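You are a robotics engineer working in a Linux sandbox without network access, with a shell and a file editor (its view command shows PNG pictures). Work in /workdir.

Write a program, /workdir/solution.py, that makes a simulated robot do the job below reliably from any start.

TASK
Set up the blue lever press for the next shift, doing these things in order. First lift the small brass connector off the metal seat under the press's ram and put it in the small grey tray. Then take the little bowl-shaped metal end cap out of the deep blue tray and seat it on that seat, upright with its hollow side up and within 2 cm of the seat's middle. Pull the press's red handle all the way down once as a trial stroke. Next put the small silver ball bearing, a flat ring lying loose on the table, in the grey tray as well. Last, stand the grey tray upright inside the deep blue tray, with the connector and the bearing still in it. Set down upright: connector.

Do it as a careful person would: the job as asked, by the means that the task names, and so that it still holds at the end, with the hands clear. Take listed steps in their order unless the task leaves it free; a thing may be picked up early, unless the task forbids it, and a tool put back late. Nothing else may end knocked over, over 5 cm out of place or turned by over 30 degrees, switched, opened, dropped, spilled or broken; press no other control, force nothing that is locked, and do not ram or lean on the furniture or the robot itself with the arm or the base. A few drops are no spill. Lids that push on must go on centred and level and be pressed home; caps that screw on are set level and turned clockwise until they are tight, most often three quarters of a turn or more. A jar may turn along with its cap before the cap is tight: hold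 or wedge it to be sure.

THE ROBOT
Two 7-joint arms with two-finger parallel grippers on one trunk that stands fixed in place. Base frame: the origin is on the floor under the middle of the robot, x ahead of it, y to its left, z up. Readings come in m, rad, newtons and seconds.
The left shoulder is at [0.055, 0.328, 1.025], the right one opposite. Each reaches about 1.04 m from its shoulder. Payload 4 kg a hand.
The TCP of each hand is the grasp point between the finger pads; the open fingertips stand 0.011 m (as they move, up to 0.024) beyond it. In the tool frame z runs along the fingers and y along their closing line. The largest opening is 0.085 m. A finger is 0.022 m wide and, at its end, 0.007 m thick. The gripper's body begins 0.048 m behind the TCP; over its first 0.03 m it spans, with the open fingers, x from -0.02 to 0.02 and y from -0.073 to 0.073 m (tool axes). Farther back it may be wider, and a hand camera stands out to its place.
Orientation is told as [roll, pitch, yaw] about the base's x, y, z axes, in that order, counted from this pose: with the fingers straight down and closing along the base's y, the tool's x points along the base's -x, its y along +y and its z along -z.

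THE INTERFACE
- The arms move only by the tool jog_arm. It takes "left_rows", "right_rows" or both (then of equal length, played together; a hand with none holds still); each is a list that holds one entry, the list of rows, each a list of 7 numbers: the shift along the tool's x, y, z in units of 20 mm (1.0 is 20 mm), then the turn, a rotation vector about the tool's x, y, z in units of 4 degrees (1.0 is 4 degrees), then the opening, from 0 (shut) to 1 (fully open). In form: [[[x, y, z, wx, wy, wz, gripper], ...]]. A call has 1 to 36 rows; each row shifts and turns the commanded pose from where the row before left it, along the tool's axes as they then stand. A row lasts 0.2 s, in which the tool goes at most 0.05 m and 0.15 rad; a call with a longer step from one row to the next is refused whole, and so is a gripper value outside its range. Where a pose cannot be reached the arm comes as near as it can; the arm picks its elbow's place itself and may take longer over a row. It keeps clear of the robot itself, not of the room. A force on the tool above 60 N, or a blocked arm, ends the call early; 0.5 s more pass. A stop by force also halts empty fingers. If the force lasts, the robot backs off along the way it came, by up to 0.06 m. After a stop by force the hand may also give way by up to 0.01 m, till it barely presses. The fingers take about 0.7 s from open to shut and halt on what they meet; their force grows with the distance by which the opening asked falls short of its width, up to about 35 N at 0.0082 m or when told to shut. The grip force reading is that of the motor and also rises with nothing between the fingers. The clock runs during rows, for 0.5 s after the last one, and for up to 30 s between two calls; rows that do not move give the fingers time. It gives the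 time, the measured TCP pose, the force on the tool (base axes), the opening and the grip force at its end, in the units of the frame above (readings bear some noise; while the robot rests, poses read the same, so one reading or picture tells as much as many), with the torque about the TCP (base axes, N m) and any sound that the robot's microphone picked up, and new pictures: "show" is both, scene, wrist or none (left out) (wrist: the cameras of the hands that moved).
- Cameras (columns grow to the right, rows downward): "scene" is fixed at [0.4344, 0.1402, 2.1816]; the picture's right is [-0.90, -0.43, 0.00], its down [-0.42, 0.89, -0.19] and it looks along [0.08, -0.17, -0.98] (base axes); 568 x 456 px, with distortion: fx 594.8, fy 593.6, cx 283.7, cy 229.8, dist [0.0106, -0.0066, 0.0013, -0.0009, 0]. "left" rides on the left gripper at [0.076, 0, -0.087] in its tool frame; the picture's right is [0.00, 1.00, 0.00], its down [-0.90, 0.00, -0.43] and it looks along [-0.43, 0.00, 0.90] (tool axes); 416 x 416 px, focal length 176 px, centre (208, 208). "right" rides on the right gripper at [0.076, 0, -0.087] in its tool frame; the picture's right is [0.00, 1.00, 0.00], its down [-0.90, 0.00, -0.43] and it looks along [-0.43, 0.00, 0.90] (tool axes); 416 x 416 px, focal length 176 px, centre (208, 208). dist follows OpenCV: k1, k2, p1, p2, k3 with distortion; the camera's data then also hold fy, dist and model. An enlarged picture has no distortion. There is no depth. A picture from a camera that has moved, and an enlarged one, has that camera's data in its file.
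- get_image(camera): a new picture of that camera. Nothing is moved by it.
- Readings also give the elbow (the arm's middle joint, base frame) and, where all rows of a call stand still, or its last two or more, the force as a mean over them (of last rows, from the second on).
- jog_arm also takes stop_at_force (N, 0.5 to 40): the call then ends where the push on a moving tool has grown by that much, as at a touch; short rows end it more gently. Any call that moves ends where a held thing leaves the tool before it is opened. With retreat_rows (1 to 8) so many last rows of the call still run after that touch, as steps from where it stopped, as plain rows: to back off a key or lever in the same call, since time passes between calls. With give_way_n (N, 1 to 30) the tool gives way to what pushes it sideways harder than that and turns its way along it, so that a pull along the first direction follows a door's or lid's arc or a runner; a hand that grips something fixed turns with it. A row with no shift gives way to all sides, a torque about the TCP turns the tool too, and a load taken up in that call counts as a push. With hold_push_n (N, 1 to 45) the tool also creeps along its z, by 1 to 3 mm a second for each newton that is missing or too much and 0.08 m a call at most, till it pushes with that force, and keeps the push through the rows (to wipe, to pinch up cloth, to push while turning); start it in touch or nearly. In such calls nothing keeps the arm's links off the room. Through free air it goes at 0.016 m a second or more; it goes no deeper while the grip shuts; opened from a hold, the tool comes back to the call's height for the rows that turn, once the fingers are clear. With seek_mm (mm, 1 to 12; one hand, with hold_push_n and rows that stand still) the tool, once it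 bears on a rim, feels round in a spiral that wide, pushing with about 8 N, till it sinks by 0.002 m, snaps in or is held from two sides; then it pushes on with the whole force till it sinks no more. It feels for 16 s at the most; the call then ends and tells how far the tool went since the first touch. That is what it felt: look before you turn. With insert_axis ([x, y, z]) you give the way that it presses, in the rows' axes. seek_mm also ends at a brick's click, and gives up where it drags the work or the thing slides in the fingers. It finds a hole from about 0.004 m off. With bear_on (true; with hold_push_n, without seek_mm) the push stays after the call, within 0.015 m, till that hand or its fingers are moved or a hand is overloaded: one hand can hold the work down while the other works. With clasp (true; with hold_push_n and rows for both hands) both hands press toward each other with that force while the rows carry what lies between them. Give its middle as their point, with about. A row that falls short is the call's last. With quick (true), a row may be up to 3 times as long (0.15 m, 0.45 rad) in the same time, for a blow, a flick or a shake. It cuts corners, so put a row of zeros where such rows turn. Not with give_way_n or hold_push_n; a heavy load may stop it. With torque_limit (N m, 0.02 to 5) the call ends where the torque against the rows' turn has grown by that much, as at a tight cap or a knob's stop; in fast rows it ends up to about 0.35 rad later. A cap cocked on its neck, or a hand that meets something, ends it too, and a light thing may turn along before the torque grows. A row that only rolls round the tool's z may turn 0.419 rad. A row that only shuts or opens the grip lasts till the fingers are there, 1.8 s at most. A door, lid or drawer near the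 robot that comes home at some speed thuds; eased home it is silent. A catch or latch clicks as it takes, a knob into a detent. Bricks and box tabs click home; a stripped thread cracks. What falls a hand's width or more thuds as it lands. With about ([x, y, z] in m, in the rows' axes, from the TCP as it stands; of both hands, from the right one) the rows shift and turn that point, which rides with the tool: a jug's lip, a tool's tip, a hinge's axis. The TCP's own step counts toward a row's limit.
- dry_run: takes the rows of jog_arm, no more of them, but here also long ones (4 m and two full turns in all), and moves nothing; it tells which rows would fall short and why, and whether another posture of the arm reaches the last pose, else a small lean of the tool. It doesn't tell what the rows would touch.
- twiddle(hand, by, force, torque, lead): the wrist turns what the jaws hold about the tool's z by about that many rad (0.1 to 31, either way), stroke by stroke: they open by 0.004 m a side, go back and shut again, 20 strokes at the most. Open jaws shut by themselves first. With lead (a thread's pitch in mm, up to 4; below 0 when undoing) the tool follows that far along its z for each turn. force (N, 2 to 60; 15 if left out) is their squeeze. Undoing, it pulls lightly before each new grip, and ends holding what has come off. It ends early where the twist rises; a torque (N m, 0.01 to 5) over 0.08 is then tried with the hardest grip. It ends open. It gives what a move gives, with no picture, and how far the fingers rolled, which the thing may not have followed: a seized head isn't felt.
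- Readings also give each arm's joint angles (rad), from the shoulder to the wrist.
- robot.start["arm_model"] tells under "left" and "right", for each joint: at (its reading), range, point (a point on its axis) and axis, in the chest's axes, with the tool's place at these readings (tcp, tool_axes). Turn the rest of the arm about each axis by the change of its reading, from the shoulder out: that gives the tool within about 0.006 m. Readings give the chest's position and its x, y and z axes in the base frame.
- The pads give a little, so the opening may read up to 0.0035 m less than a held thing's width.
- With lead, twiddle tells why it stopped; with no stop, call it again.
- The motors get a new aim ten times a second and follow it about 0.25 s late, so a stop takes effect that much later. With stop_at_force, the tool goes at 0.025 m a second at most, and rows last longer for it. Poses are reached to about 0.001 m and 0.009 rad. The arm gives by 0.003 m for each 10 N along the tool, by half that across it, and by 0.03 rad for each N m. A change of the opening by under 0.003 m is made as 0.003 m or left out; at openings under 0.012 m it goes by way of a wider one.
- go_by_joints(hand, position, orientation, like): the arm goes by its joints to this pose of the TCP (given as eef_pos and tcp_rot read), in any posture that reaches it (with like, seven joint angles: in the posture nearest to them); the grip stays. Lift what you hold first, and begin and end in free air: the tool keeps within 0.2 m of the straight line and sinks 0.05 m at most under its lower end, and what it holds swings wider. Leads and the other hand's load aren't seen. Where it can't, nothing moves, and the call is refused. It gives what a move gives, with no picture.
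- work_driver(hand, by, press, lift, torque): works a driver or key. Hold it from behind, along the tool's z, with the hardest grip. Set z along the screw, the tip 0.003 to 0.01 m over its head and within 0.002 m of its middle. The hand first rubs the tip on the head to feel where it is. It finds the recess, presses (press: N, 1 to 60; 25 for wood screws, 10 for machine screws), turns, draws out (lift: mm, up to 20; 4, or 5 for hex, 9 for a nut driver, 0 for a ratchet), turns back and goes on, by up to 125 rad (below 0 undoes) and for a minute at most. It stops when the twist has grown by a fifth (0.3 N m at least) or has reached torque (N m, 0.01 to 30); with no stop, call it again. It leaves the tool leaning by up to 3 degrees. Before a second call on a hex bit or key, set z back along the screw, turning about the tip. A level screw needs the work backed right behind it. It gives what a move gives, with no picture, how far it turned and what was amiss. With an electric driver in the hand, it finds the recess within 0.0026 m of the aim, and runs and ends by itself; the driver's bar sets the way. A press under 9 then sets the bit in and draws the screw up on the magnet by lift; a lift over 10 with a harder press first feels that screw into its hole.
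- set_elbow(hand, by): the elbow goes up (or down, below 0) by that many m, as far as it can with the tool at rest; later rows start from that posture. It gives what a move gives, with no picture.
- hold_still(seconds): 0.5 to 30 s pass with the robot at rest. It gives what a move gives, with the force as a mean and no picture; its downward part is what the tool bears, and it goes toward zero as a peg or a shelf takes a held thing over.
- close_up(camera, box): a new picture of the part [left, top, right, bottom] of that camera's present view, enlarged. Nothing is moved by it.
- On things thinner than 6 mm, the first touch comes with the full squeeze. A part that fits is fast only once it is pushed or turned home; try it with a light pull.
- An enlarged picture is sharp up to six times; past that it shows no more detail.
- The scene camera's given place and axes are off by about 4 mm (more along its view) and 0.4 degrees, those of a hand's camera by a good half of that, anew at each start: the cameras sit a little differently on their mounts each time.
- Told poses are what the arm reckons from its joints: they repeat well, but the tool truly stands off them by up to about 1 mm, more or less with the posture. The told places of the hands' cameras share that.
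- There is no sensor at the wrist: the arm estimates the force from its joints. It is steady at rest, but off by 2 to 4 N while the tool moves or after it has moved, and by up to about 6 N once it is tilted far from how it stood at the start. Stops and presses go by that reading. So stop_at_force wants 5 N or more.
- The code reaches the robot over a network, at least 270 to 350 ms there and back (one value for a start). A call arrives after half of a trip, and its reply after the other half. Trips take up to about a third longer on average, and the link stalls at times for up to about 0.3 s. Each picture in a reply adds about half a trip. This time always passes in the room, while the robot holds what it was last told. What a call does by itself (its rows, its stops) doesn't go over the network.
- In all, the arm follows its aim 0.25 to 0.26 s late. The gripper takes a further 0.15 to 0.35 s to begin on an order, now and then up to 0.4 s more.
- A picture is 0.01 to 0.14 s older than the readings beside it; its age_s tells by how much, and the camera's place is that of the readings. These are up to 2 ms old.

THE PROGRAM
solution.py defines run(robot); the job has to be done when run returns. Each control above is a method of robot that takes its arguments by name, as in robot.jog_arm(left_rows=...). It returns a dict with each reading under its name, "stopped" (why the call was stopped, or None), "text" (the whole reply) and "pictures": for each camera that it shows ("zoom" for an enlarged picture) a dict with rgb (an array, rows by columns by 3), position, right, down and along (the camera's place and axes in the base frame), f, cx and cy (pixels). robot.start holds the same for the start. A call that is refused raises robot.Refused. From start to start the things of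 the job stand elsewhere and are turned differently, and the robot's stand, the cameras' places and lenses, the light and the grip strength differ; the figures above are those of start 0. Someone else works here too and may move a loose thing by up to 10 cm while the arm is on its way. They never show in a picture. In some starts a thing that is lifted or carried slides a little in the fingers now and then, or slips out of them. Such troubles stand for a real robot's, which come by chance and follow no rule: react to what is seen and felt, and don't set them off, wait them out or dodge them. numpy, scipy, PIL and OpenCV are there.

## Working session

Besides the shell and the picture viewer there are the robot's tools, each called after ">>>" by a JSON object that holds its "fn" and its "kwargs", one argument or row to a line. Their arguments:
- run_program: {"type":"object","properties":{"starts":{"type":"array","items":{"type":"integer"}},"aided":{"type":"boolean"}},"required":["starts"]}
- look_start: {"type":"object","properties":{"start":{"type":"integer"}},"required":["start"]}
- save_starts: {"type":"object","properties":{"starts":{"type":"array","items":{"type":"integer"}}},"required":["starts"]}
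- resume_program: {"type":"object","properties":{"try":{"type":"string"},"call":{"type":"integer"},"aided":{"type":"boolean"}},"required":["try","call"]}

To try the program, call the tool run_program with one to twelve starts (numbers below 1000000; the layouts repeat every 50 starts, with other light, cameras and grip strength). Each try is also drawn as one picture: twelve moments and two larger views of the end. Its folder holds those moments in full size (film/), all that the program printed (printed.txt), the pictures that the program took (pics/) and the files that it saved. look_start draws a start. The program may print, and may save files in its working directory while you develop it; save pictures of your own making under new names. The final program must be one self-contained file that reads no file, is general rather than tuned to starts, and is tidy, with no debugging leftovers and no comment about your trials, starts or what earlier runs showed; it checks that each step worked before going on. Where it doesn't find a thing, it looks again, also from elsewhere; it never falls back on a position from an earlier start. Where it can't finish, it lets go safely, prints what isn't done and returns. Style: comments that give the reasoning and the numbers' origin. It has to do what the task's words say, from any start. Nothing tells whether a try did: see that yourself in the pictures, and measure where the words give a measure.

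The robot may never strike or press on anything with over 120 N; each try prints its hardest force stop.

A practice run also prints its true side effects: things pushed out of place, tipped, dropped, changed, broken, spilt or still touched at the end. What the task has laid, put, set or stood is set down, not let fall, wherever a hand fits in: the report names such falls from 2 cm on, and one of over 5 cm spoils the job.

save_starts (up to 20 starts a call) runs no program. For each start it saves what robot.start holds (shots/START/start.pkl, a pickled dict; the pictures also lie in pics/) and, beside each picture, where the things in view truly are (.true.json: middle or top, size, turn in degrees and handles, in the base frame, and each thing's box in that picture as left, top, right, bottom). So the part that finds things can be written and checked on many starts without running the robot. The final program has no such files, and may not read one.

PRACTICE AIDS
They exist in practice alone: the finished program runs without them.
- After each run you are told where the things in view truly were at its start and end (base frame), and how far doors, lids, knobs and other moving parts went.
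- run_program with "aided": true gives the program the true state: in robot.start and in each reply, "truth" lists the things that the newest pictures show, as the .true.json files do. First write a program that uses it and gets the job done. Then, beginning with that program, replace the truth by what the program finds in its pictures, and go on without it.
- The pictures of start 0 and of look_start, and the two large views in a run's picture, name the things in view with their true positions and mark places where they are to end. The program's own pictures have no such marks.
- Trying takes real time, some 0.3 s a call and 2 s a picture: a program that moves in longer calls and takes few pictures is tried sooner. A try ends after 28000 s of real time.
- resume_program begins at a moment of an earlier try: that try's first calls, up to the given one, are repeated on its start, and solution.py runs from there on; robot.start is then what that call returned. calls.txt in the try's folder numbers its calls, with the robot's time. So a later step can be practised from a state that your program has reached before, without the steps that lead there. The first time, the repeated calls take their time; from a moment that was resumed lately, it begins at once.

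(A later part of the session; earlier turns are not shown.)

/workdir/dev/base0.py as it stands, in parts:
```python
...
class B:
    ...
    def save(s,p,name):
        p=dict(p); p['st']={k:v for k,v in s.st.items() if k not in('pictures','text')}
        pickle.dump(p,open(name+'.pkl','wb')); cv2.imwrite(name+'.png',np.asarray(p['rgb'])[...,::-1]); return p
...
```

```bash
cd /workdir/runs; for d in *_start15; do echo $d $(grep -c "^the .*held thing left" $d/dbg.txt 2>/dev/null); done; grep -h "jog_arm.*held thing left" 039*/dbg.txt 041*/dbg.txt 033*/dbg.txt | cut -c1-130; for d in 033* 039* 041*; do echo -n "$(grep -c '^the .*held thing left' $d/dbg.txt) "; done
```

```text
009_start15
019_start15
022_start15 0
042_start15 2
   #54 t123 jog_arm left [0.7244, 0.0602, 0.8585] F [-0.7, 0.9, 0.9] op 0.0 stopped in row 21 (left hand): the held thing left the
   #126 t290 jog_arm left [0.6729, 0.294, 0.929] F [0.2, 0.7, 1.1] op 0.0 heard: thud stopped in row 10 (left hand): the held thin
   #250 t571 jog_arm right [0.478, 0.0408, 0.8706] F [-2.2, 0.1, 2.3] op 0.0136 stopped in row 6 (right hand): the held thing left
   #307 t699 jog_arm right [0.5563, -0.1111, 0.816] F [-1.6, -3.1, -1.5] op 0.0128 stopped in row 4 (right hand): the held thing l
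   #49 t121 jog_arm right [0.7257, 0.2078, 0.8523] F [1.7, 1.4, -1.6] op 0.0 stopped in row 36 (right hand): the held thing left t
   #119 t276 jog_arm left [0.7053, 0.2313, 0.8355] F [0.2, -1.0, 0.7] op 0.0 stopped in row 28 (left hand): the held thing left th
   #272 t623 jog_arm left [0.5923, 0.0218, 0.8161] F [-0.1, -1.0, 1.6] op 0.0 stopped in row 22 (left hand): the held thing left t
   #48 t120 jog_arm right [0.7591, 0.0079, 0.8942] F [-0.3, 2.2, 1.0] op 0.0 heard: thud stopped in row 23 (right hand): the held 
   #297 t667 jog_arm left [0.7143, 0.1608, 0.8803] F [-0.1, 0.1, -2.7] op 0.0 stopped in row 6 (left hand): the held thing left th
   #83 t210 jog_arm left [0.5246, 0.0991, 0.8902] F [1.4, 0.0, -1.2] op 0.036 heard: thud stopped in row 31 (left hand): the held 
   #109 t274 jog_arm right [0.5246, 0.0987, 0.883] F [0.5, -0.4, -0.3] op 0.0192 heard: thud stopped in row 10 (right hand): the h
   #120 t285 jog_arm right [0.5609, 0.0784, 0.8211] F [-0.1, 1.6, 1.6] op 0.0232 stopped in row 7 (right hand): the held thing lef
   #147 t350 jog_arm right [0.5481, 0.0944, 0.8153] F [-2.0, -0.5, 1.7] op 0.022 stopped in row 4 (right hand): the held thing lef
   #74 t185 jog_arm right [0.5367, 0.0432, 0.9295] F [0.7, 0.5, -1.5] op 0.0057 stopped in row 32 (right hand): the held thing lef
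   #98 t235 jog_arm right [0.5354, 0.0068, 0.8874] F [2.4, 1.8, 0.1] op 0.0341 heard: thud stopped in row 10 (right hand): the hel
   #72 t178 jog_arm right [0.5886, -0.1647, 0.8582] F [-0.6, -0.4, 0.3] op 0.0352 stopped in row 6 (right hand): the held thing le
   #128 t308 jog_arm right [0.8722, -0.2126, 0.8535] F [1.9, 0.6, 0.7] op 0.0188 stopped in row 13 (right hand): the held thing le
   #79 t190 jog_arm right [0.51, -0.0459, 0.8854] F [1.1, -0.3, -1.8] op 0.0288 stopped in row 7 (right hand): the held thing left
   #185 t440 jog_arm left [0.7113, 0.1526, 0.9455] F [1.3, 1.9, 1.0] op 0.0 stopped in row 12 (left hand): the held thing left the
   #216 t509 jog_arm left [0.7529, 0.2488, 0.9201] F [-0.4, 0.0, -0.1] op 0.0 stopped in row 9 (left hand): the held thing left th
   #99 t237 jog_arm left [0.3635, -0.1531, 0.8736] F [1.3, -0.4, -1.6] op 0.0316 stopped in row 6 (left hand): the held thing left
   #231 t536 jog_arm right [0.5757, 0.0563, 0.8132] F [0.0, 0.9, 1.8] op 0.0 stopped in row 6 (right hand): the held thing left th
   #94 t230 jog_arm right [0.3182, -0.1396, 0.8713] F [2.0, -0.9, -0.3] op 0.0248 stopped in row 8 (right hand): the held thing le
   #211 t504 jog_arm right [0.5811, -0.0314, 0.8679] F [1.4, -0.2, 0.7] op 0.0 heard: thud stopped in row 20 (right hand): the hel
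   #184 t449 jog_arm left [0.7196, 0.1143, 0.843] F [0.4, 0.1, -0.7] op 0.0 stopped in row 20 (left hand): the held thing left the
   #171 t354 jog_arm right [0.8862, -0.2096, 0.8451] F [-0.7, 1.2, 0.0] op 0.0364 stopped in row 1 (right hand): the held thing le
   #202 t418 jog_arm right [0.8837, -0.2081, 0.839] F [-0.2, 0.3, 0.2] op 0.0396 stopped in row 1 (right hand): the held thing lef
   #127 t271 jog_arm right [0.811, -0.2763, 0.8392] F [4.0, 0.3, 2.7] op 0.0407 stopped in row 1 (right hand): the held thing left
   #53 t114 jog_arm right [0.7038, 0.0587, 0.8088] F [1.0, 0.3, 0.7] op 0.0 stopped in row 10 (right hand): the held thing left th
   #98 t199 jog_arm right [0.4727, -0.1099, 0.8817] F [1.4, -0.1, 0.1] op 0.0187 stopped in row 7 (right hand): the held thing lef
   #192 t464 jog_arm left [0.783, 0.1847, 0.7923] F [-0.3, -0.7, -1.3] op 0.0 stopped in row 11 (left hand): the held thing left t
2 1 2 0 0 0 0 0 0 2 0 1 0 0 0 4 3 2 0 0 2 0 0 2 0 2 2 0 0 1 0 0 2 0 0 2 
```

```bash
cd /workdir; sed -n 1,60p solution.py; echo ...; grep -nE "#|\"\"\"" solution.py | grep -iE "trial|start |starts|run |runs |earlier|tried|seen to|turned out|found that|debug" ; sed -n '/^STEPS/,/def seat/p' solution.py; sed -n '/def survey/,/def follow/p' solution.py; sed -n '/def open_steps/,$p' solution.py
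```

```text
"""Sets up the lever press for the next shift.

The connector goes from the seat into the grey tray, the cap from the blue tray onto the
seat, the handle is pulled once, the bearing joins the connector, and the grey tray goes
into the blue one.

The program keeps a record of where everything is, found by fitting the things' known
shapes to its pictures.  It always does the first step that the record shows to be open,
with a grip and a path checked against a model of the arms and the bench, and then looks
at the result.  After a slip, a missed grip or a moved thing it looks again and plans anew.
"""
import copy
import functools
import itertools
from collections import Counter, namedtuple

import cv2
import numpy as np
from scipy.spatial.transform import Rotation

# ---------------------------------------------------------------------------
# Sizes (m), measured on enlarged pictures of the equipment.  A place on the
# table is (x, y, yaw).  The press's own axes start at the seat's middle, with
# x running from the press's front to its back and y to the left.
# ---------------------------------------------------------------------------
TABLE_Z = 0.750
TABLE_SPAN = np.array([[-0.55, -0.35], [0.22, 0.42]])   # in the press's axes
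PLATE_Z, PLATE_HALF = 0.790, (0.090, 0.150)             # the press's base plate
SEAT_Z, SEAT_HALF, POCKET_HALF, SEAT_RIM = 0.810, 0.034, 0.026, 0.005
RAM_Z, RAM_RADIUS, RAM_FEED = 0.899, 0.011, 0.060       # feed: a radian of the lever
BEAM_LOW, BEAM_HIGH = np.array([-0.035, -0.150, 1.080]), np.array([0.065, 0.150, 1.130])
PIVOT = np.array([0.050, -0.040, 1.160])                # the lever's, axis along y
LEVER_REST = np.radians(25.6)                           # from upright
LEVER_SWEEP = np.radians(76.4)                          # till the ram bottoms in the cap
HANDLE_FROM, HANDLE_TO, HANDLE_RADIUS = 0.232, 0.322, 0.015    # along the lever

TRAY_HALF = {"blue": np.array([0.130, 0.095]), "grey": np.array([0.085, 0.065])}
TRAY_HEIGHT = {"blue": 0.110, "grey": 0.045}
TRAY_RIM, TRAY_FLOOR = 0.017, 0.007

# Round parts, as (radius, from height, to height) of each cylinder.
PART_SHAPE = {
    "connector": [(0.0115, 0.0, 0.010), (0.0055, 0.010, 0.036)],
    "cap": [(0.0235, 0.0, 0.007), (0.019, 0.007, 0.016)],
    "bearing": [(0.011, 0.0, 0.007)],
}

UP = np.array([0.0, 0.0, 1.0])
TOOL_DOWN = np.diag([-1.0, 1.0, -1.0])   # the tool's axes at zero roll, pitch and yaw
MAX_OPENING = 0.085
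LINK_RADIUS = 0.055                      # of the arms' links, at their thickest


class Setback(Exception):
    """A step did not go as planned; the caller looks again and tries anew."""


# ---------------------------------------------------------------------------
# Poses are 4 x 4 matrices, singly or stacked.
# ---------------------------------------------------------------------------
...
23:# table is (x, y, yaw).  The press's own axes start at the seat's middle, with
493:        """Runs through the poses, one a row.  Returns why it was stopped, or None."""
772:    """Points on a level outline that runs anticlockwise, and the directions out of it."""
912:        # The next try starts from a different hill.
1545:        # A round part is given the press's turn, so that grips square to the press are among those tried.
STEPS = {"connector": "the connector stands in the grey tray", "cap": "the cap is on the seat",
         "stroke": "the trial stroke is made", "bearing": "the bearing is in the grey tray",
         "grey": "the grey tray stands in the blue one"}
HOME = {"connector": "grey", "bearing": "grey", "grey": "blue", "cap": "seat"}
# The least score at which a fit counts as the thing; one in plain view scores 0.45 to 0.75.
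SURE = {"press": 0.4, "seat": 0.25, "blue": 0.38, "grey": 0.32, "cap": 0.28, "bearing": 0.28, "connector": 0.3}
MOST_SLIDES = 4        # tries at sliding a part before it is taken, or left, as it lies
CRAMPED = 7.5          # the cost of a leg above which a part is first drawn into the open
MOVED_BY = 0.12        # someone may move a thing by 10 cm
CAP_CENTRED = 0.0025   # its play in the pocket; farther off it may lie on the rim
CAP_SEATED = 0.012     # the 2 cm that are asked, less what the scene camera may be off


class Job:
    def __init__(self, robot):
        self.rig = Rig(robot)
        self.eyes = Eyes(self.rig)
        self.bench = None
        self.held = None        # (name, hand, grip) while something is carried
        self.doubted = {"cap", "bearing"}   # things to be looked for before the next plan
        self.missing = set()    # things that a search has not turned up
        self.fell = set()       # things that slipped and have not been set down by hand since
        self.slides = Counter()   # how often each part has been slid since it was last lifted
        self.pressed = False    # the ram has been down since the cap was last seen or held
        self.stroked = False
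        self.tray_handy = False     # the grey tray stands where one leg takes it into the blue one
        self.tray_shifted = False   # it has already been moved once to make way

    # ----- looking ---------------------------------------------------------
    def seat(self):
    def survey(self):
        """Finds the press, the trays and the connector."""
        for hand in HANDS:   # this leads away from the table, so it needs no knowledge of it
            self.rig.swing(hand, [self.rig.parked[hand]])
        for view in (self.view("scene"), *(self.eyes.first[hand] for hand in HANDS)):
            press, score, _ = find_press(view)
            if score >= SURE["press"]:
                break
        else:
            raise Setback("the press was not found")
        self.bench = Bench(press)
        for name in TRAY_HALF:
            self.hunt(name)
        # The scene camera may be 15 mm off, but alike for all things: the seat tells by how much.
        for _ in range(3):
            camera = self.peek(self.seat())
            if self.see_seat(camera, 0.03):
                break
            self.bench.spurned += [self.rig.tool(hand) for hand in HANDS]
        else:
            raise Setback("the seat was not seen")
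        shift = self.bench.press[:3, 3] - press[:3, 3]
        self.eyes.scene_shift += shift
        self.bench.things = {name: shifted(T, shift) for name, T in self.bench.things.items()}
        self.record("connector", pose(p=self.seat()))
        if not self.see(camera, "connector", 0.03):
            self.doubted.add("connector")

    def find(self, name):
        """Makes sure of where a thing is now."""
        things, under_ram = self.bench.things, name == "cap" and self.pressed
        if name not in things:
            self.hunt(name, things["blue"][:3, 3] if name == "cap" else None)
        elif not (under_ram or self.see("scene", name, 0.015)):
            self.hunt(name, things[name][:3, 3])
        # Only a near look tells whether the cap is centred, or has gone up with the ram.
        if under_ram or name == "cap" and not self.stroked and off_seat(self.bench) < SEAT_HALF:
            camera = self.peek(self.seat())
            self.see_seat(camera, 0.008)
            things[name][2, 3] = SEAT_Z
            self.pressed = not self.see(camera, name, CAP_SEATED) and under_ram
            if self.pressed:
                self.record(name, shifted(self.bench.press, HANGING_Z * UP))

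    def follow(self, hand, name):
    def open_steps(self):
        return [step for step in STEPS if self.bench is None or not self.done(step)]

    def advance(self):
        """Does one piece of the first open step.  Returns whether there was any."""
        if self.bench is None or "connector" not in self.bench.things:
            self.survey()
        for name in [n for n in (*TRAY_HALF, *PART_SHAPE) if n in self.doubted and not self.held]:
            # A missing part may lie under another one, so the steps before its own are done first.
            earlier = itertools.takewhile(name.__ne__, STEPS)
            if not (name in PART_SHAPE and name in self.missing and not all(map(self.done, earlier))):
                self.missing.add(name)
                self.find(name)
                self.missing.remove(name)
                self.doubted.remove(name)
        steps = self.open_steps()
        if not steps:
            return False
        if steps[0] == "stroke" and not self.held:
            self.stroke()
        else:
            self.move_for(steps[0])
        return True

    def work(self):
        """Goes on until a last look at everything, with the hands away, shows the job done."""
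        setbacks, upset, checked = Counter(), False, False
        for _ in range(80):
            try:
                if upset:
                    upset = False
                    self.withdraw()
                if self.advance():
                    checked = False
                elif checked:
                    return
                else:
                    self.park()
                    self.doubted.update(HOME)
                    checked = True
            except (Setback, self.rig.robot.Refused) as why:
                print(f"{why}; looking again")
                upset = self.bench is not None
                setbacks[str(why)] += 1
                if setbacks[str(why)] > 5:
                    return

    def leave(self):
        """Sets down whatever is still held, and takes the hands away."""
        self.withdraw()
        if self.held:
            _, hand, grip = self.held
            self.rig.blocked(hand, shifted(self.rig.aim[hand], (TABLE_Z - self.rig.aim[hand][2, 3]) * UP), 6, 0.004)
            self.rig.grip(hand, grip.bite.loose)
            self.held = None
            self.withdraw()
        self.park()


def run(robot):
    job = Job(robot)
    job.work()
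    missing = [STEPS[step] for step in STEPS if step in job.open_steps() or step in job.doubted]
    try:
        if job.bench:
            job.leave()
    except (Setback, robot.Refused) as why:
        print(f"the hands could not be taken away: {why}")
    print("Not done, or not confirmed: " + "; ".join(missing) if missing else "The press is set up.")
```

>>> {"fn": "run_program", "kwargs": {
  "starts": [30,31,32,33,34,35,36,37,38,39],
  "aided": false
}}

```text
start 30: the program ran to its end; ended at 521 s after 228 calls; force stops 0; side effects: none; picture: runs/043_start30/film.png
truly, at the start (base frame, m): hose connector middle [0.855, -0.23, 0.828], turned 166.0 degrees; ball bearing tray inside top [0.678, 0.169, 0.757], turned -165.0 degrees; end cap middle [0.48, -0.139, 0.765], turned 51.0 degrees; lever press nest top [0.856, -0.247, 0.81], turned -135.0 degrees; lever press handle middle [0.811, -0.259, 1.313], turned to -0.0 degrees (shut 0.0, open 80.0); ball bearing middle [0.661, -0.2, 0.753], turned 114.0 degrees; ball bearing tray middle [0.678, 0.169, 0.772], turned -165.0 degrees; end cap tray inside top [0.459, -0.121, 0.757], turned 53.0 degrees; end cap tray middle [0.459, -0.121, 0.805], turned 53.0 degrees
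truly, at the end (base frame, m): hose connector middle [0.474, -0.105, 0.782], turned -107.0 degrees; ball bearing tray inside top [0.473, -0.104, 0.764], turned -127.0 degrees; end cap middle [0.857, -0.249, 0.818], turned 63.0 degrees; lever press nest top [0.856, -0.247, 0.81], turned -135.0 degrees; lever press handle middle [0.811, -0.259, 1.313], turned to -0.0 degrees (shut 0.0, open 80.0); ball bearing middle [0.5, -0.069, 0.767], turned -122.0 degrees; ball bearing tray middle [0.473, -0.104, 0.779], turned -127.0 degrees; end cap tray inside top [0.459, -0.121, 0.757], turned 53.0 degrees
truly, parts that move: lever press handle turns from 0 (shut) to 80 (open) degrees: -0 at the start, -0 to 76.2 on the way, -0 at the end; lever press ram slides from 0 (shut) to 80 (open) mm: -0 at the start, -0 to 76.2 on the way, 0 at the end
the left hand was stopped: stopped in row 14 (left hand): the held thing left the tool; the commanded pose is now the measured one; looking again
The press is set up.

start 31: the program ran to its end; ended at 529 s after 240 calls; force stops 0; side effects: none; picture: runs/043_start31/film.png
truly, at the start (base frame, m): hose connector middle [0.832, -0.208, 0.828], turned -8.0 degrees; ball bearing tray inside top [0.73, 0.213, 0.757], turned 41.0 degrees; end cap middle [0.363, -0.092, 0.765], turned -138.0 degrees; lever press nest top [0.82, -0.212, 0.81], turned -135.0 degrees; lever press handle middle [0.776, -0.224, 1.313], turned to -0.0 degrees (shut 0.0, open 80.0); ball bearing middle [0.498, 0.003, 0.753], turned 46.0 degrees; ball bearing tray middle [0.73, 0.213, 0.772], turned 41.0 degrees; end cap tray inside top [0.382, -0.113, 0.757], turned -135.0 degrees; end cap tray middle [0.382, -0.113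, 0.805], turned -135.0 degrees
truly, at the end (base frame, m): hose connector middle [0.409, -0.116, 0.782], turned -24.0 degrees; ball bearing tray inside top [0.398, -0.097, 0.764], turned 45.0 degrees; end cap middle [0.82, -0.212, 0.818], turned -135.0 degrees; lever press nest top [0.82, -0.212, 0.81], turned -135.0 degrees; lever press handle middle [0.776, -0.224, 1.313], turned to -0.0 degrees (shut 0.0, open 80.0); ball bearing middle [0.383, -0.082, 0.767], turned 135.0 degrees; ball bearing tray middle [0.398, -0.097, 0.779], turned 45.0 degrees; end cap tray inside top [0.382, -0.113, 0.757], turned -135.0 degrees
truly, parts that move: lever press handle turns from 0 (shut) to 80 (open) degrees: -0 at the start, -0 to 76.5 on the way, -0 at the end; lever press ram slides from 0 (shut) to 80 (open) mm: -0 at the start, -0 to 76.5 on the way, 0 at the end
The press is set up.

start 32: the program ran to its end; ended at 699 s after 321 calls; force stops 0; side effects: none; picture: runs/043_start32/film.png
truly, at the start (base frame, m): hose connector middle [0.887, -0.196, 0.828], turned -178.0 degrees; ball bearing tray inside top [0.881, 0.103, 0.757], turned 45.0 degrees; end cap middle [0.52, -0.202, 0.765], turned -9.0 degrees; lever press nest top [0.891, -0.212, 0.81], turned -135.0 degrees; lever press handle middle [0.846, -0.224, 1.313], turned to -0.0 degrees (shut 0.0, open 80.0); ball bearing middle [0.786, -0.13, 0.753], turned -103.0 degrees; ball bearing tray middle [0.881, 0.103, 0.772], turned 45.0 degrees; end cap tray inside top [0.525, -0.174, 0.757], turned -7.0 degrees; end cap tray middle [0.525, -0.174, 0.805], turned -7.0 degrees
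truly, at the end (base frame, m): hose connector middle [0.534, -0.173, 0.782], turned 119.0 degrees; ball bearing tray inside top [0.547, -0.174, 0.764], turned -7.0 degrees; end cap middle [0.891, -0.212, 0.818], turned -12.0 degrees; lever press nest top [0.891, -0.212, 0.81], turned -135.0 degrees; lever press handle middle [0.846, -0.224, 1.313], turned to -0.0 degrees (shut 0.0, open 80.0); ball bearing middle [0.5, -0.169, 0.767], turned -96.0 degrees; ball bearing tray middle [0.547, -0.174, 0.779], turned -7.0 degrees; end cap tray inside top [0.525, -0.174, 0.757], turned -7.0 degrees
truly, parts that move: lever press handle turns from 0 (shut) to 80 (open) degrees: -0 at the start, -0 to 76.5 on the way, -0 at the end; lever press ram slides from 0 (shut) to 80 (open) mm: -0 at the start, -0 to 76.5 on the way, 0 at the end
the left hand was stopped: stopped in row 8 (left hand): the held thing left the tool; the commanded pose is now the measured one; looking again
the right hand was stopped: stopped in row 18 (right hand): the held thing left the tool; the commanded pose is now the measured one; looking again
The press is set up.

start 33: the program ran to its end; ended at 533 s after 229 calls; force stops 0; side effects: none; picture: runs/043_start33/film.png
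truly, at the start (base frame, m): hose connector middle [0.836, -0.209, 0.828], turned 61.0 degrees; ball bearing tray inside top [0.543, 0.062, 0.757], turned 128.0 degrees; end cap middle [0.402, -0.034, 0.765], turned 136.0 degrees; lever press nest top [0.82, -0.212, 0.81], turned -135.0 degrees; lever press handle middle [0.776, -0.224, 1.313], turned to -0.0 degrees (shut 0.0, open 80.0); ball bearing middle [0.562, 0.237, 0.753], turned -85.0 degrees; ball bearing tray middle [0.543, 0.062, 0.772], turned 128.0 degrees; end cap tray inside top [0.382, -0.054, 0.757], turned 139.0 degrees; end cap tray middle [0.382, -0.054, 0.805], turned 139.0 degrees
truly, at the end (base frame, m): hose connector middle [0.351, -0.054, 0.782], turned -15.0 degrees; ball bearing tray inside top [0.366, -0.038, 0.764], turned 139.0 degrees; end cap middle [0.82, -0.212, 0.818], turned 136.0 degrees; lever press nest top [0.82, -0.212, 0.81], turned -135.0 degrees; lever press handle middle [0.776, -0.224, 1.313], turned to -0.0 degrees (shut 0.0, open 80.0); ball bearing middle [0.38, -0.022, 0.767], turned -91.0 degrees; ball bearing tray middle [0.366, -0.038, 0.779], turned 139.0 degrees; end cap tray inside top [0.382, -0.054, 0.757], turned 139.0 degrees
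truly, parts that move: lever press handle turns from 0 (shut) to 80 (open) degrees: -0 at the start, -0 to 76.6 on the way, -0 at the end; lever press ram slides from 0 (shut) to 80 (open) mm: -0 at the start, -0 to 76.6 on the way, 0 at the end
The press is set up.

start 34: the program ran to its end; ended at 576 s after 259 calls; force stops 0; side effects: none; picture: runs/043_start34/film.png
truly, at the start (base frame, m): hose connector middle [0.891, -0.212, 0.828], turned -45.0 degrees; ball bearing tray inside top [0.865, 0.195, 0.757], turned 91.0 degrees; end cap middle [0.429, -0.052, 0.765], turned -44.0 degrees; lever press nest top [0.891, -0.212, 0.81], turned -135.0 degrees; lever press handle middle [0.846, -0.224, 1.313], turned to -0.0 degrees (shut 0.0, open 80.0); ball bearing middle [0.632, -0.178, 0.753], turned -23.0 degrees; ball bearing tray middle [0.865, 0.195, 0.772], turned 91.0 degrees; end cap tray inside top [0.449, -0.032, 0.757], turned -42.0 degrees
truly, at the end (base frame, m): hose connector middle [0.48, -0.032, 0.782], turned 40.0 degrees; ball bearing tray inside top [0.465, -0.047, 0.764], turned 139.0 degrees; end cap middle [0.891, -0.212, 0.818], turned -102.0 degrees; lever press nest top [0.891, -0.212, 0.81], turned -135.0 degrees; lever press handle middle [0.846, -0.224, 1.313], turned to -0.0 degrees (shut 0.0, open 80.0); ball bearing middle [0.448, -0.032, 0.767], turned 50.0 degrees; ball bearing tray middle [0.465, -0.047, 0.779], turned 139.0 degrees; end cap tray inside top [0.449, -0.032, 0.757], turned -42.0 degrees
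truly, parts that move: lever press handle turns from 0 (shut) to 80 (open) degrees: -0 at the start, -0 to 76.4 on the way, -0 at the end; lever press ram slides from 0 (shut) to 80 (open) mm: -0 at the start, -0 to 76.4 on the way, 0 at the end
the right hand was stopped: stopped in row 5 (right hand): the held thing left the tool; the commanded pose is now the measured one; looking again
The press is set up.

start 35: the program ran to its end; ended at 458 s after 211 calls; force stops 0; side effects: none; picture: runs/043_start35/film.png
truly, at the start (base frame, m): hose connector middle [0.82, -0.212, 0.828], turned -45.0 degrees; ball bearing tray inside top [0.578, 0.164, 0.757], turned 126.0 degrees; end cap middle [0.467, -0.149, 0.765], turned 42.0 degrees; lever press nest top [0.82, -0.212, 0.81], turned -135.0 degrees; lever press handle middle [0.776, -0.224, 1.313], turned to -0.0 degrees (shut 0.0, open 80.0); ball bearing middle [0.708, 0.025, 0.753], turned -55.0 degrees; ball bearing tray middle [0.578, 0.164, 0.772], turned 126.0 degrees; end cap tray inside top [0.448, -0.127, 0.757], turned 45.0 degrees; end cap tray middle [0.448, -0.127, 0.805], turned 45.0 degrees
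truly, at the end (base frame, m): hose connector middle [0.481, -0.126, 0.782], turned -86.0 degrees; ball bearing tray inside top [0.465, -0.111, 0.764], turned 45.0 degrees; end cap middle [0.821, -0.213, 0.818], turned 22.0 degrees; lever press nest top [0.82, -0.212, 0.81], turned -135.0 degrees; lever press handle middle [0.776, -0.224, 1.313], turned to -0.0 degrees (shut 0.0, open 80.0); ball bearing middle [0.449, -0.096, 0.767], turned 136.0 degrees; ball bearing tray middle [0.465, -0.111, 0.779], turned 45.0 degrees; end cap tray inside top [0.448, -0.127, 0.757], turned 45.0 degrees
truly, parts that move: lever press handle turns from 0 (shut) to 80 (open) degrees: -0 at the start, -0 to 76.2 on the way, -0 at the end; lever press ram slides from 0 (shut) to 80 (open) mm: -0 at the start, -0 to 76.2 on the way, 0 at the end
The press is set up.

start 36: the program ran to its end; ended at 501 s after 229 calls; force stops 0; side effects: none; picture: runs/043_start36/film.png
truly, at the start (base frame, m): hose connector middle [0.836, -0.211, 0.828], turned 68.0 degrees; ball bearing tray inside top [0.832, 0.214, 0.757], turned 83.0 degrees; end cap middle [0.397, 0.019, 0.765], turned -158.0 degrees; lever press nest top [0.82, -0.212, 0.81], turned -135.0 degrees; lever press handle middle [0.776, -0.224, 1.313], turned to -0.0 degrees (shut 0.0, open 80.0); ball bearing middle [0.575, 0.127, 0.753], turned 92.0 degrees; ball bearing tray middle [0.832, 0.214, 0.772], turned 83.0 degrees; end cap tray inside top [0.407, -0.007, 0.757], turned -156.0 degrees
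truly, at the end (base frame, m): hose connector middle [0.391, -0.034, 0.782], turned 47.0 degrees; ball bearing tray inside top [0.383, -0.014, 0.764], turned 23.0 degrees; end cap middle [0.819, -0.212, 0.818], turned 142.0 degrees; lever press nest top [0.82, -0.212, 0.81], turned -135.0 degrees; lever press handle middle [0.776, -0.224, 1.313], turned to -0.0 degrees (shut 0.0, open 80.0); ball bearing middle [0.374, 0.006, 0.767], turned 40.0 degrees; ball bearing tray middle [0.383, -0.014, 0.779], turned 23.0 degrees; end cap tray inside top [0.407, -0.007, 0.757], turned -156.0 degrees
truly, parts that move: lever press handle turns from 0 (shut) to 80 (open) degrees: -0 at the start, -0 to 76.3 on the way, -0 at the end; lever press ram slides from 0 (shut) to 80 (open) mm: -0 at the start, -0 to 76.3 on the way, 0 at the end
The press is set up.

start 37: the program ran to its end; ended at 500 s after 220 calls; force stops 0; side effects: none; picture: runs/043_start37/film.png
truly, at the start (base frame, m): hose connector middle [0.844, -0.245, 0.828], turned 102.0 degrees; ball bearing tray inside top [0.742, 0.081, 0.757], turned 103.0 degrees; end cap middle [0.429, -0.019, 0.765], turned -165.0 degrees; lever press nest top [0.856, -0.247, 0.81], turned -135.0 degrees; lever press handle middle [0.811, -0.259, 1.313], turned to -0.0 degrees (shut 0.0, open 80.0); ball bearing middle [0.735, -0.167, 0.753], turned 106.0 degrees; ball bearing tray middle [0.742, 0.081, 0.772], turned 103.0 degrees; end cap tray inside top [0.436, -0.047, 0.757], turned -162.0 degrees; end cap tray middle [0.436, -0.047, 0.805], turned -162.0 degrees
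truly, at the end (base frame, m): hose connector middle [0.422, -0.069, 0.782], turned 51.0 degrees; ball bearing tray inside top [0.413, -0.049, 0.764], turned 18.0 degrees; end cap middle [0.856, -0.247, 0.818], turned 164.0 degrees; lever press nest top [0.856, -0.247, 0.81], turned -135.0 degrees; lever press handle middle [0.811, -0.259, 1.313], turned to -0.0 degrees (shut 0.0, open 80.0); ball bearing middle [0.392, -0.057, 0.767], turned 58.0 degrees; ball bearing tray middle [0.413, -0.049, 0.779], turned 18.0 degrees; end cap tray inside top [0.436, -0.047, 0.757], turned -162.0 degrees
truly, parts that move: lever press handle turns from 0 (shut) to 80 (open) degrees: -0 at the start, -0 to 76.6 on the way, -0 at the end; lever press ram slides from 0 (shut) to 80 (open) mm: -0 at the start, -0 to 76.6 on the way, 0 at the end
The press is set up.

start 38: the program ran to its end; ended at 558 s after 246 calls; force stops 0; side effects: none; picture: runs/043_start38/film.png
truly, at the start (base frame, m): hose connector middle [0.814, -0.211, 0.828], turned 172.0 degrees; ball bearing tray inside top [0.964, 0.136, 0.757], turned -36.0 degrees; end cap middle [0.42, -0.143, 0.765], turned -45.0 degrees; lever press nest top [0.82, -0.212, 0.81], turned -135.0 degrees; lever press handle middle [0.776, -0.224, 1.313], turned to -0.0 degrees (shut 0.0, open 80.0); ball bearing middle [0.631, 0.081, 0.753], turned -64.0 degrees; ball bearing tray middle [0.964, 0.136, 0.772], turned -36.0 degrees; end cap tray inside top [0.441, -0.124, 0.757], turned -43.0 degrees; end cap tray middle [0.441, -0.124, 0.805], turned -43.0 degrees
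truly, at the end (base frame, m): hose connector middle [0.462, -0.114, 0.782], turned -136.0 degrees; ball bearing tray inside top [0.456, -0.139, 0.764], turned -43.0 degrees; end cap middle [0.82, -0.212, 0.818], turned -45.0 degrees; lever press nest top [0.82, -0.212, 0.81], turned -135.0 degrees; lever press handle middle [0.776, -0.224, 1.313], turned to -0.0 degrees (shut 0.0, open 80.0); ball bearing middle [0.442, -0.154, 0.767], turned -68.0 degrees; ball bearing tray middle [0.456, -0.139, 0.779], turned -43.0 degrees; end cap tray inside top [0.441, -0.124, 0.757], turned -43.0 degrees
truly, parts that move: lever press handle turns from 0 (shut) to 80 (open) degrees: -0 at the start, -0 to 76.5 on the way, -0 at the end; lever press ram slides from 0 (shut) to 80 (open) mm: -0 at the start, -0 to 76.5 on the way, 0 at the end
the bearing has been moved; looking again
The press is set up.

start 39: the program ran to its end; ended at 497 s after 208 calls; force stops 0; side effects: none; picture: runs/043_start39/film.png
truly, at the start (base frame, m): hose connector middle [0.82, -0.212, 0.828], turned -45.0 degrees; ball bearing tray inside top [0.649, 0.042, 0.757], turned 140.0 degrees; end cap middle [0.52, -0.165, 0.765], turned 170.0 degrees; lever press nest top [0.82, -0.212, 0.81], turned -135.0 degrees; lever press handle middle [0.776, -0.224, 1.313], turned to -0.0 degrees (shut 0.0, open 80.0); ball bearing middle [0.8, 0.113, 0.753], turned 165.0 degrees; ball bearing tray middle [0.649, 0.042, 0.772], turned 140.0 degrees; end cap tray inside top [0.514, -0.193, 0.757], turned 172.0 degrees; end cap tray middle [0.514, -0.193, 0.805], turned 172.0 degrees
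truly, at the end (base frame, m): hose connector middle [0.54, -0.172, 0.782], turned 42.0 degrees; ball bearing tray inside top [0.537, -0.195, 0.764], turned 172.0 degrees; end cap middle [0.82, -0.213, 0.818], turned 159.0 degrees; lever press nest top [0.82, -0.212, 0.81], turned -135.0 degrees; lever press handle middle [0.776, -0.224, 1.313], turned to -0.0 degrees (shut 0.0, open 80.0); ball bearing middle [0.582, -0.201, 0.767], turned -178.0 degrees; ball bearing tray middle [0.537, -0.195, 0.779], turned 172.0 degrees; end cap tray inside top [0.514, -0.193, 0.757], turned 172.0 degrees
truly, parts that move: lever press handle turns from 0 (shut) to 80 (open) degrees: -0 at the start, -0 to 76.3 on the way, -0 at the end; lever press ram slides from 0 (shut) to 80 (open) mm: -0 at the start, -0 to 76.3 on the way, 0 at the end
The press is set up.
```

```bash
cd /workdir; cmp solution.py runs/043_start39/solution.py && echo same; ls runs/043_start30 runs/043_start30/film; ls runs/043_start30/pics | tail -12; tail -8 runs/043_start30/calls.txt
python - <<'EOF'
import glob,json,numpy as np
from PIL import Image,ImageDraw
rows=[]
for s in range(30,40):
    fs=sorted(glob.glob(f'/workdir/runs/043_start{s}/pics/*_zoom.png'))[-4:]
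    row=Image.new('RGB',(4*200,160))
    for i,f in enumerate(fs): row.paste(Image.open(f).convert('RGB').resize((200,160),Image.LANCZOS),(200*i,0))
    ImageDraw.Draw(row).text((3,3),str(s),fill=(255,255,0)); rows.append(row)
M=Image.new('RGB',(1610,800))
for i,r in enumerate(rows): M.paste(r,(810*(i//5),160*(i%5)))
M.save('/tmp/ends_043.png')
EOF
```

```text
same
runs/043_start30:
calls.txt
film
film.png
pics
printed.txt
solution.py

runs/043_start30/film:
00_0s.png
01_13s.png
02_62s.png
03_88s.png
04_109s.png
05_146s.png
06_181s.png
07_251s.png
08_312s.png
09_382s.png
10_478s.png
11_521s.png
247_zoom.json
247_zoom.png
248_zoom.json
248_zoom.png
257_zoom.json
257_zoom.png
258_zoom.json
258_zoom.png
259_zoom.json
259_zoom.png
260_zoom.json
260_zoom.png
221 507.8 s go_by_joints
222 509.7 s go_by_joints
223 512.4 s go_by_joints
224 516.1 s go_by_joints
225 516.4 s close_up
226 517.3 s close_up
227 518.4 s close_up
228 520.2 s close_up
```

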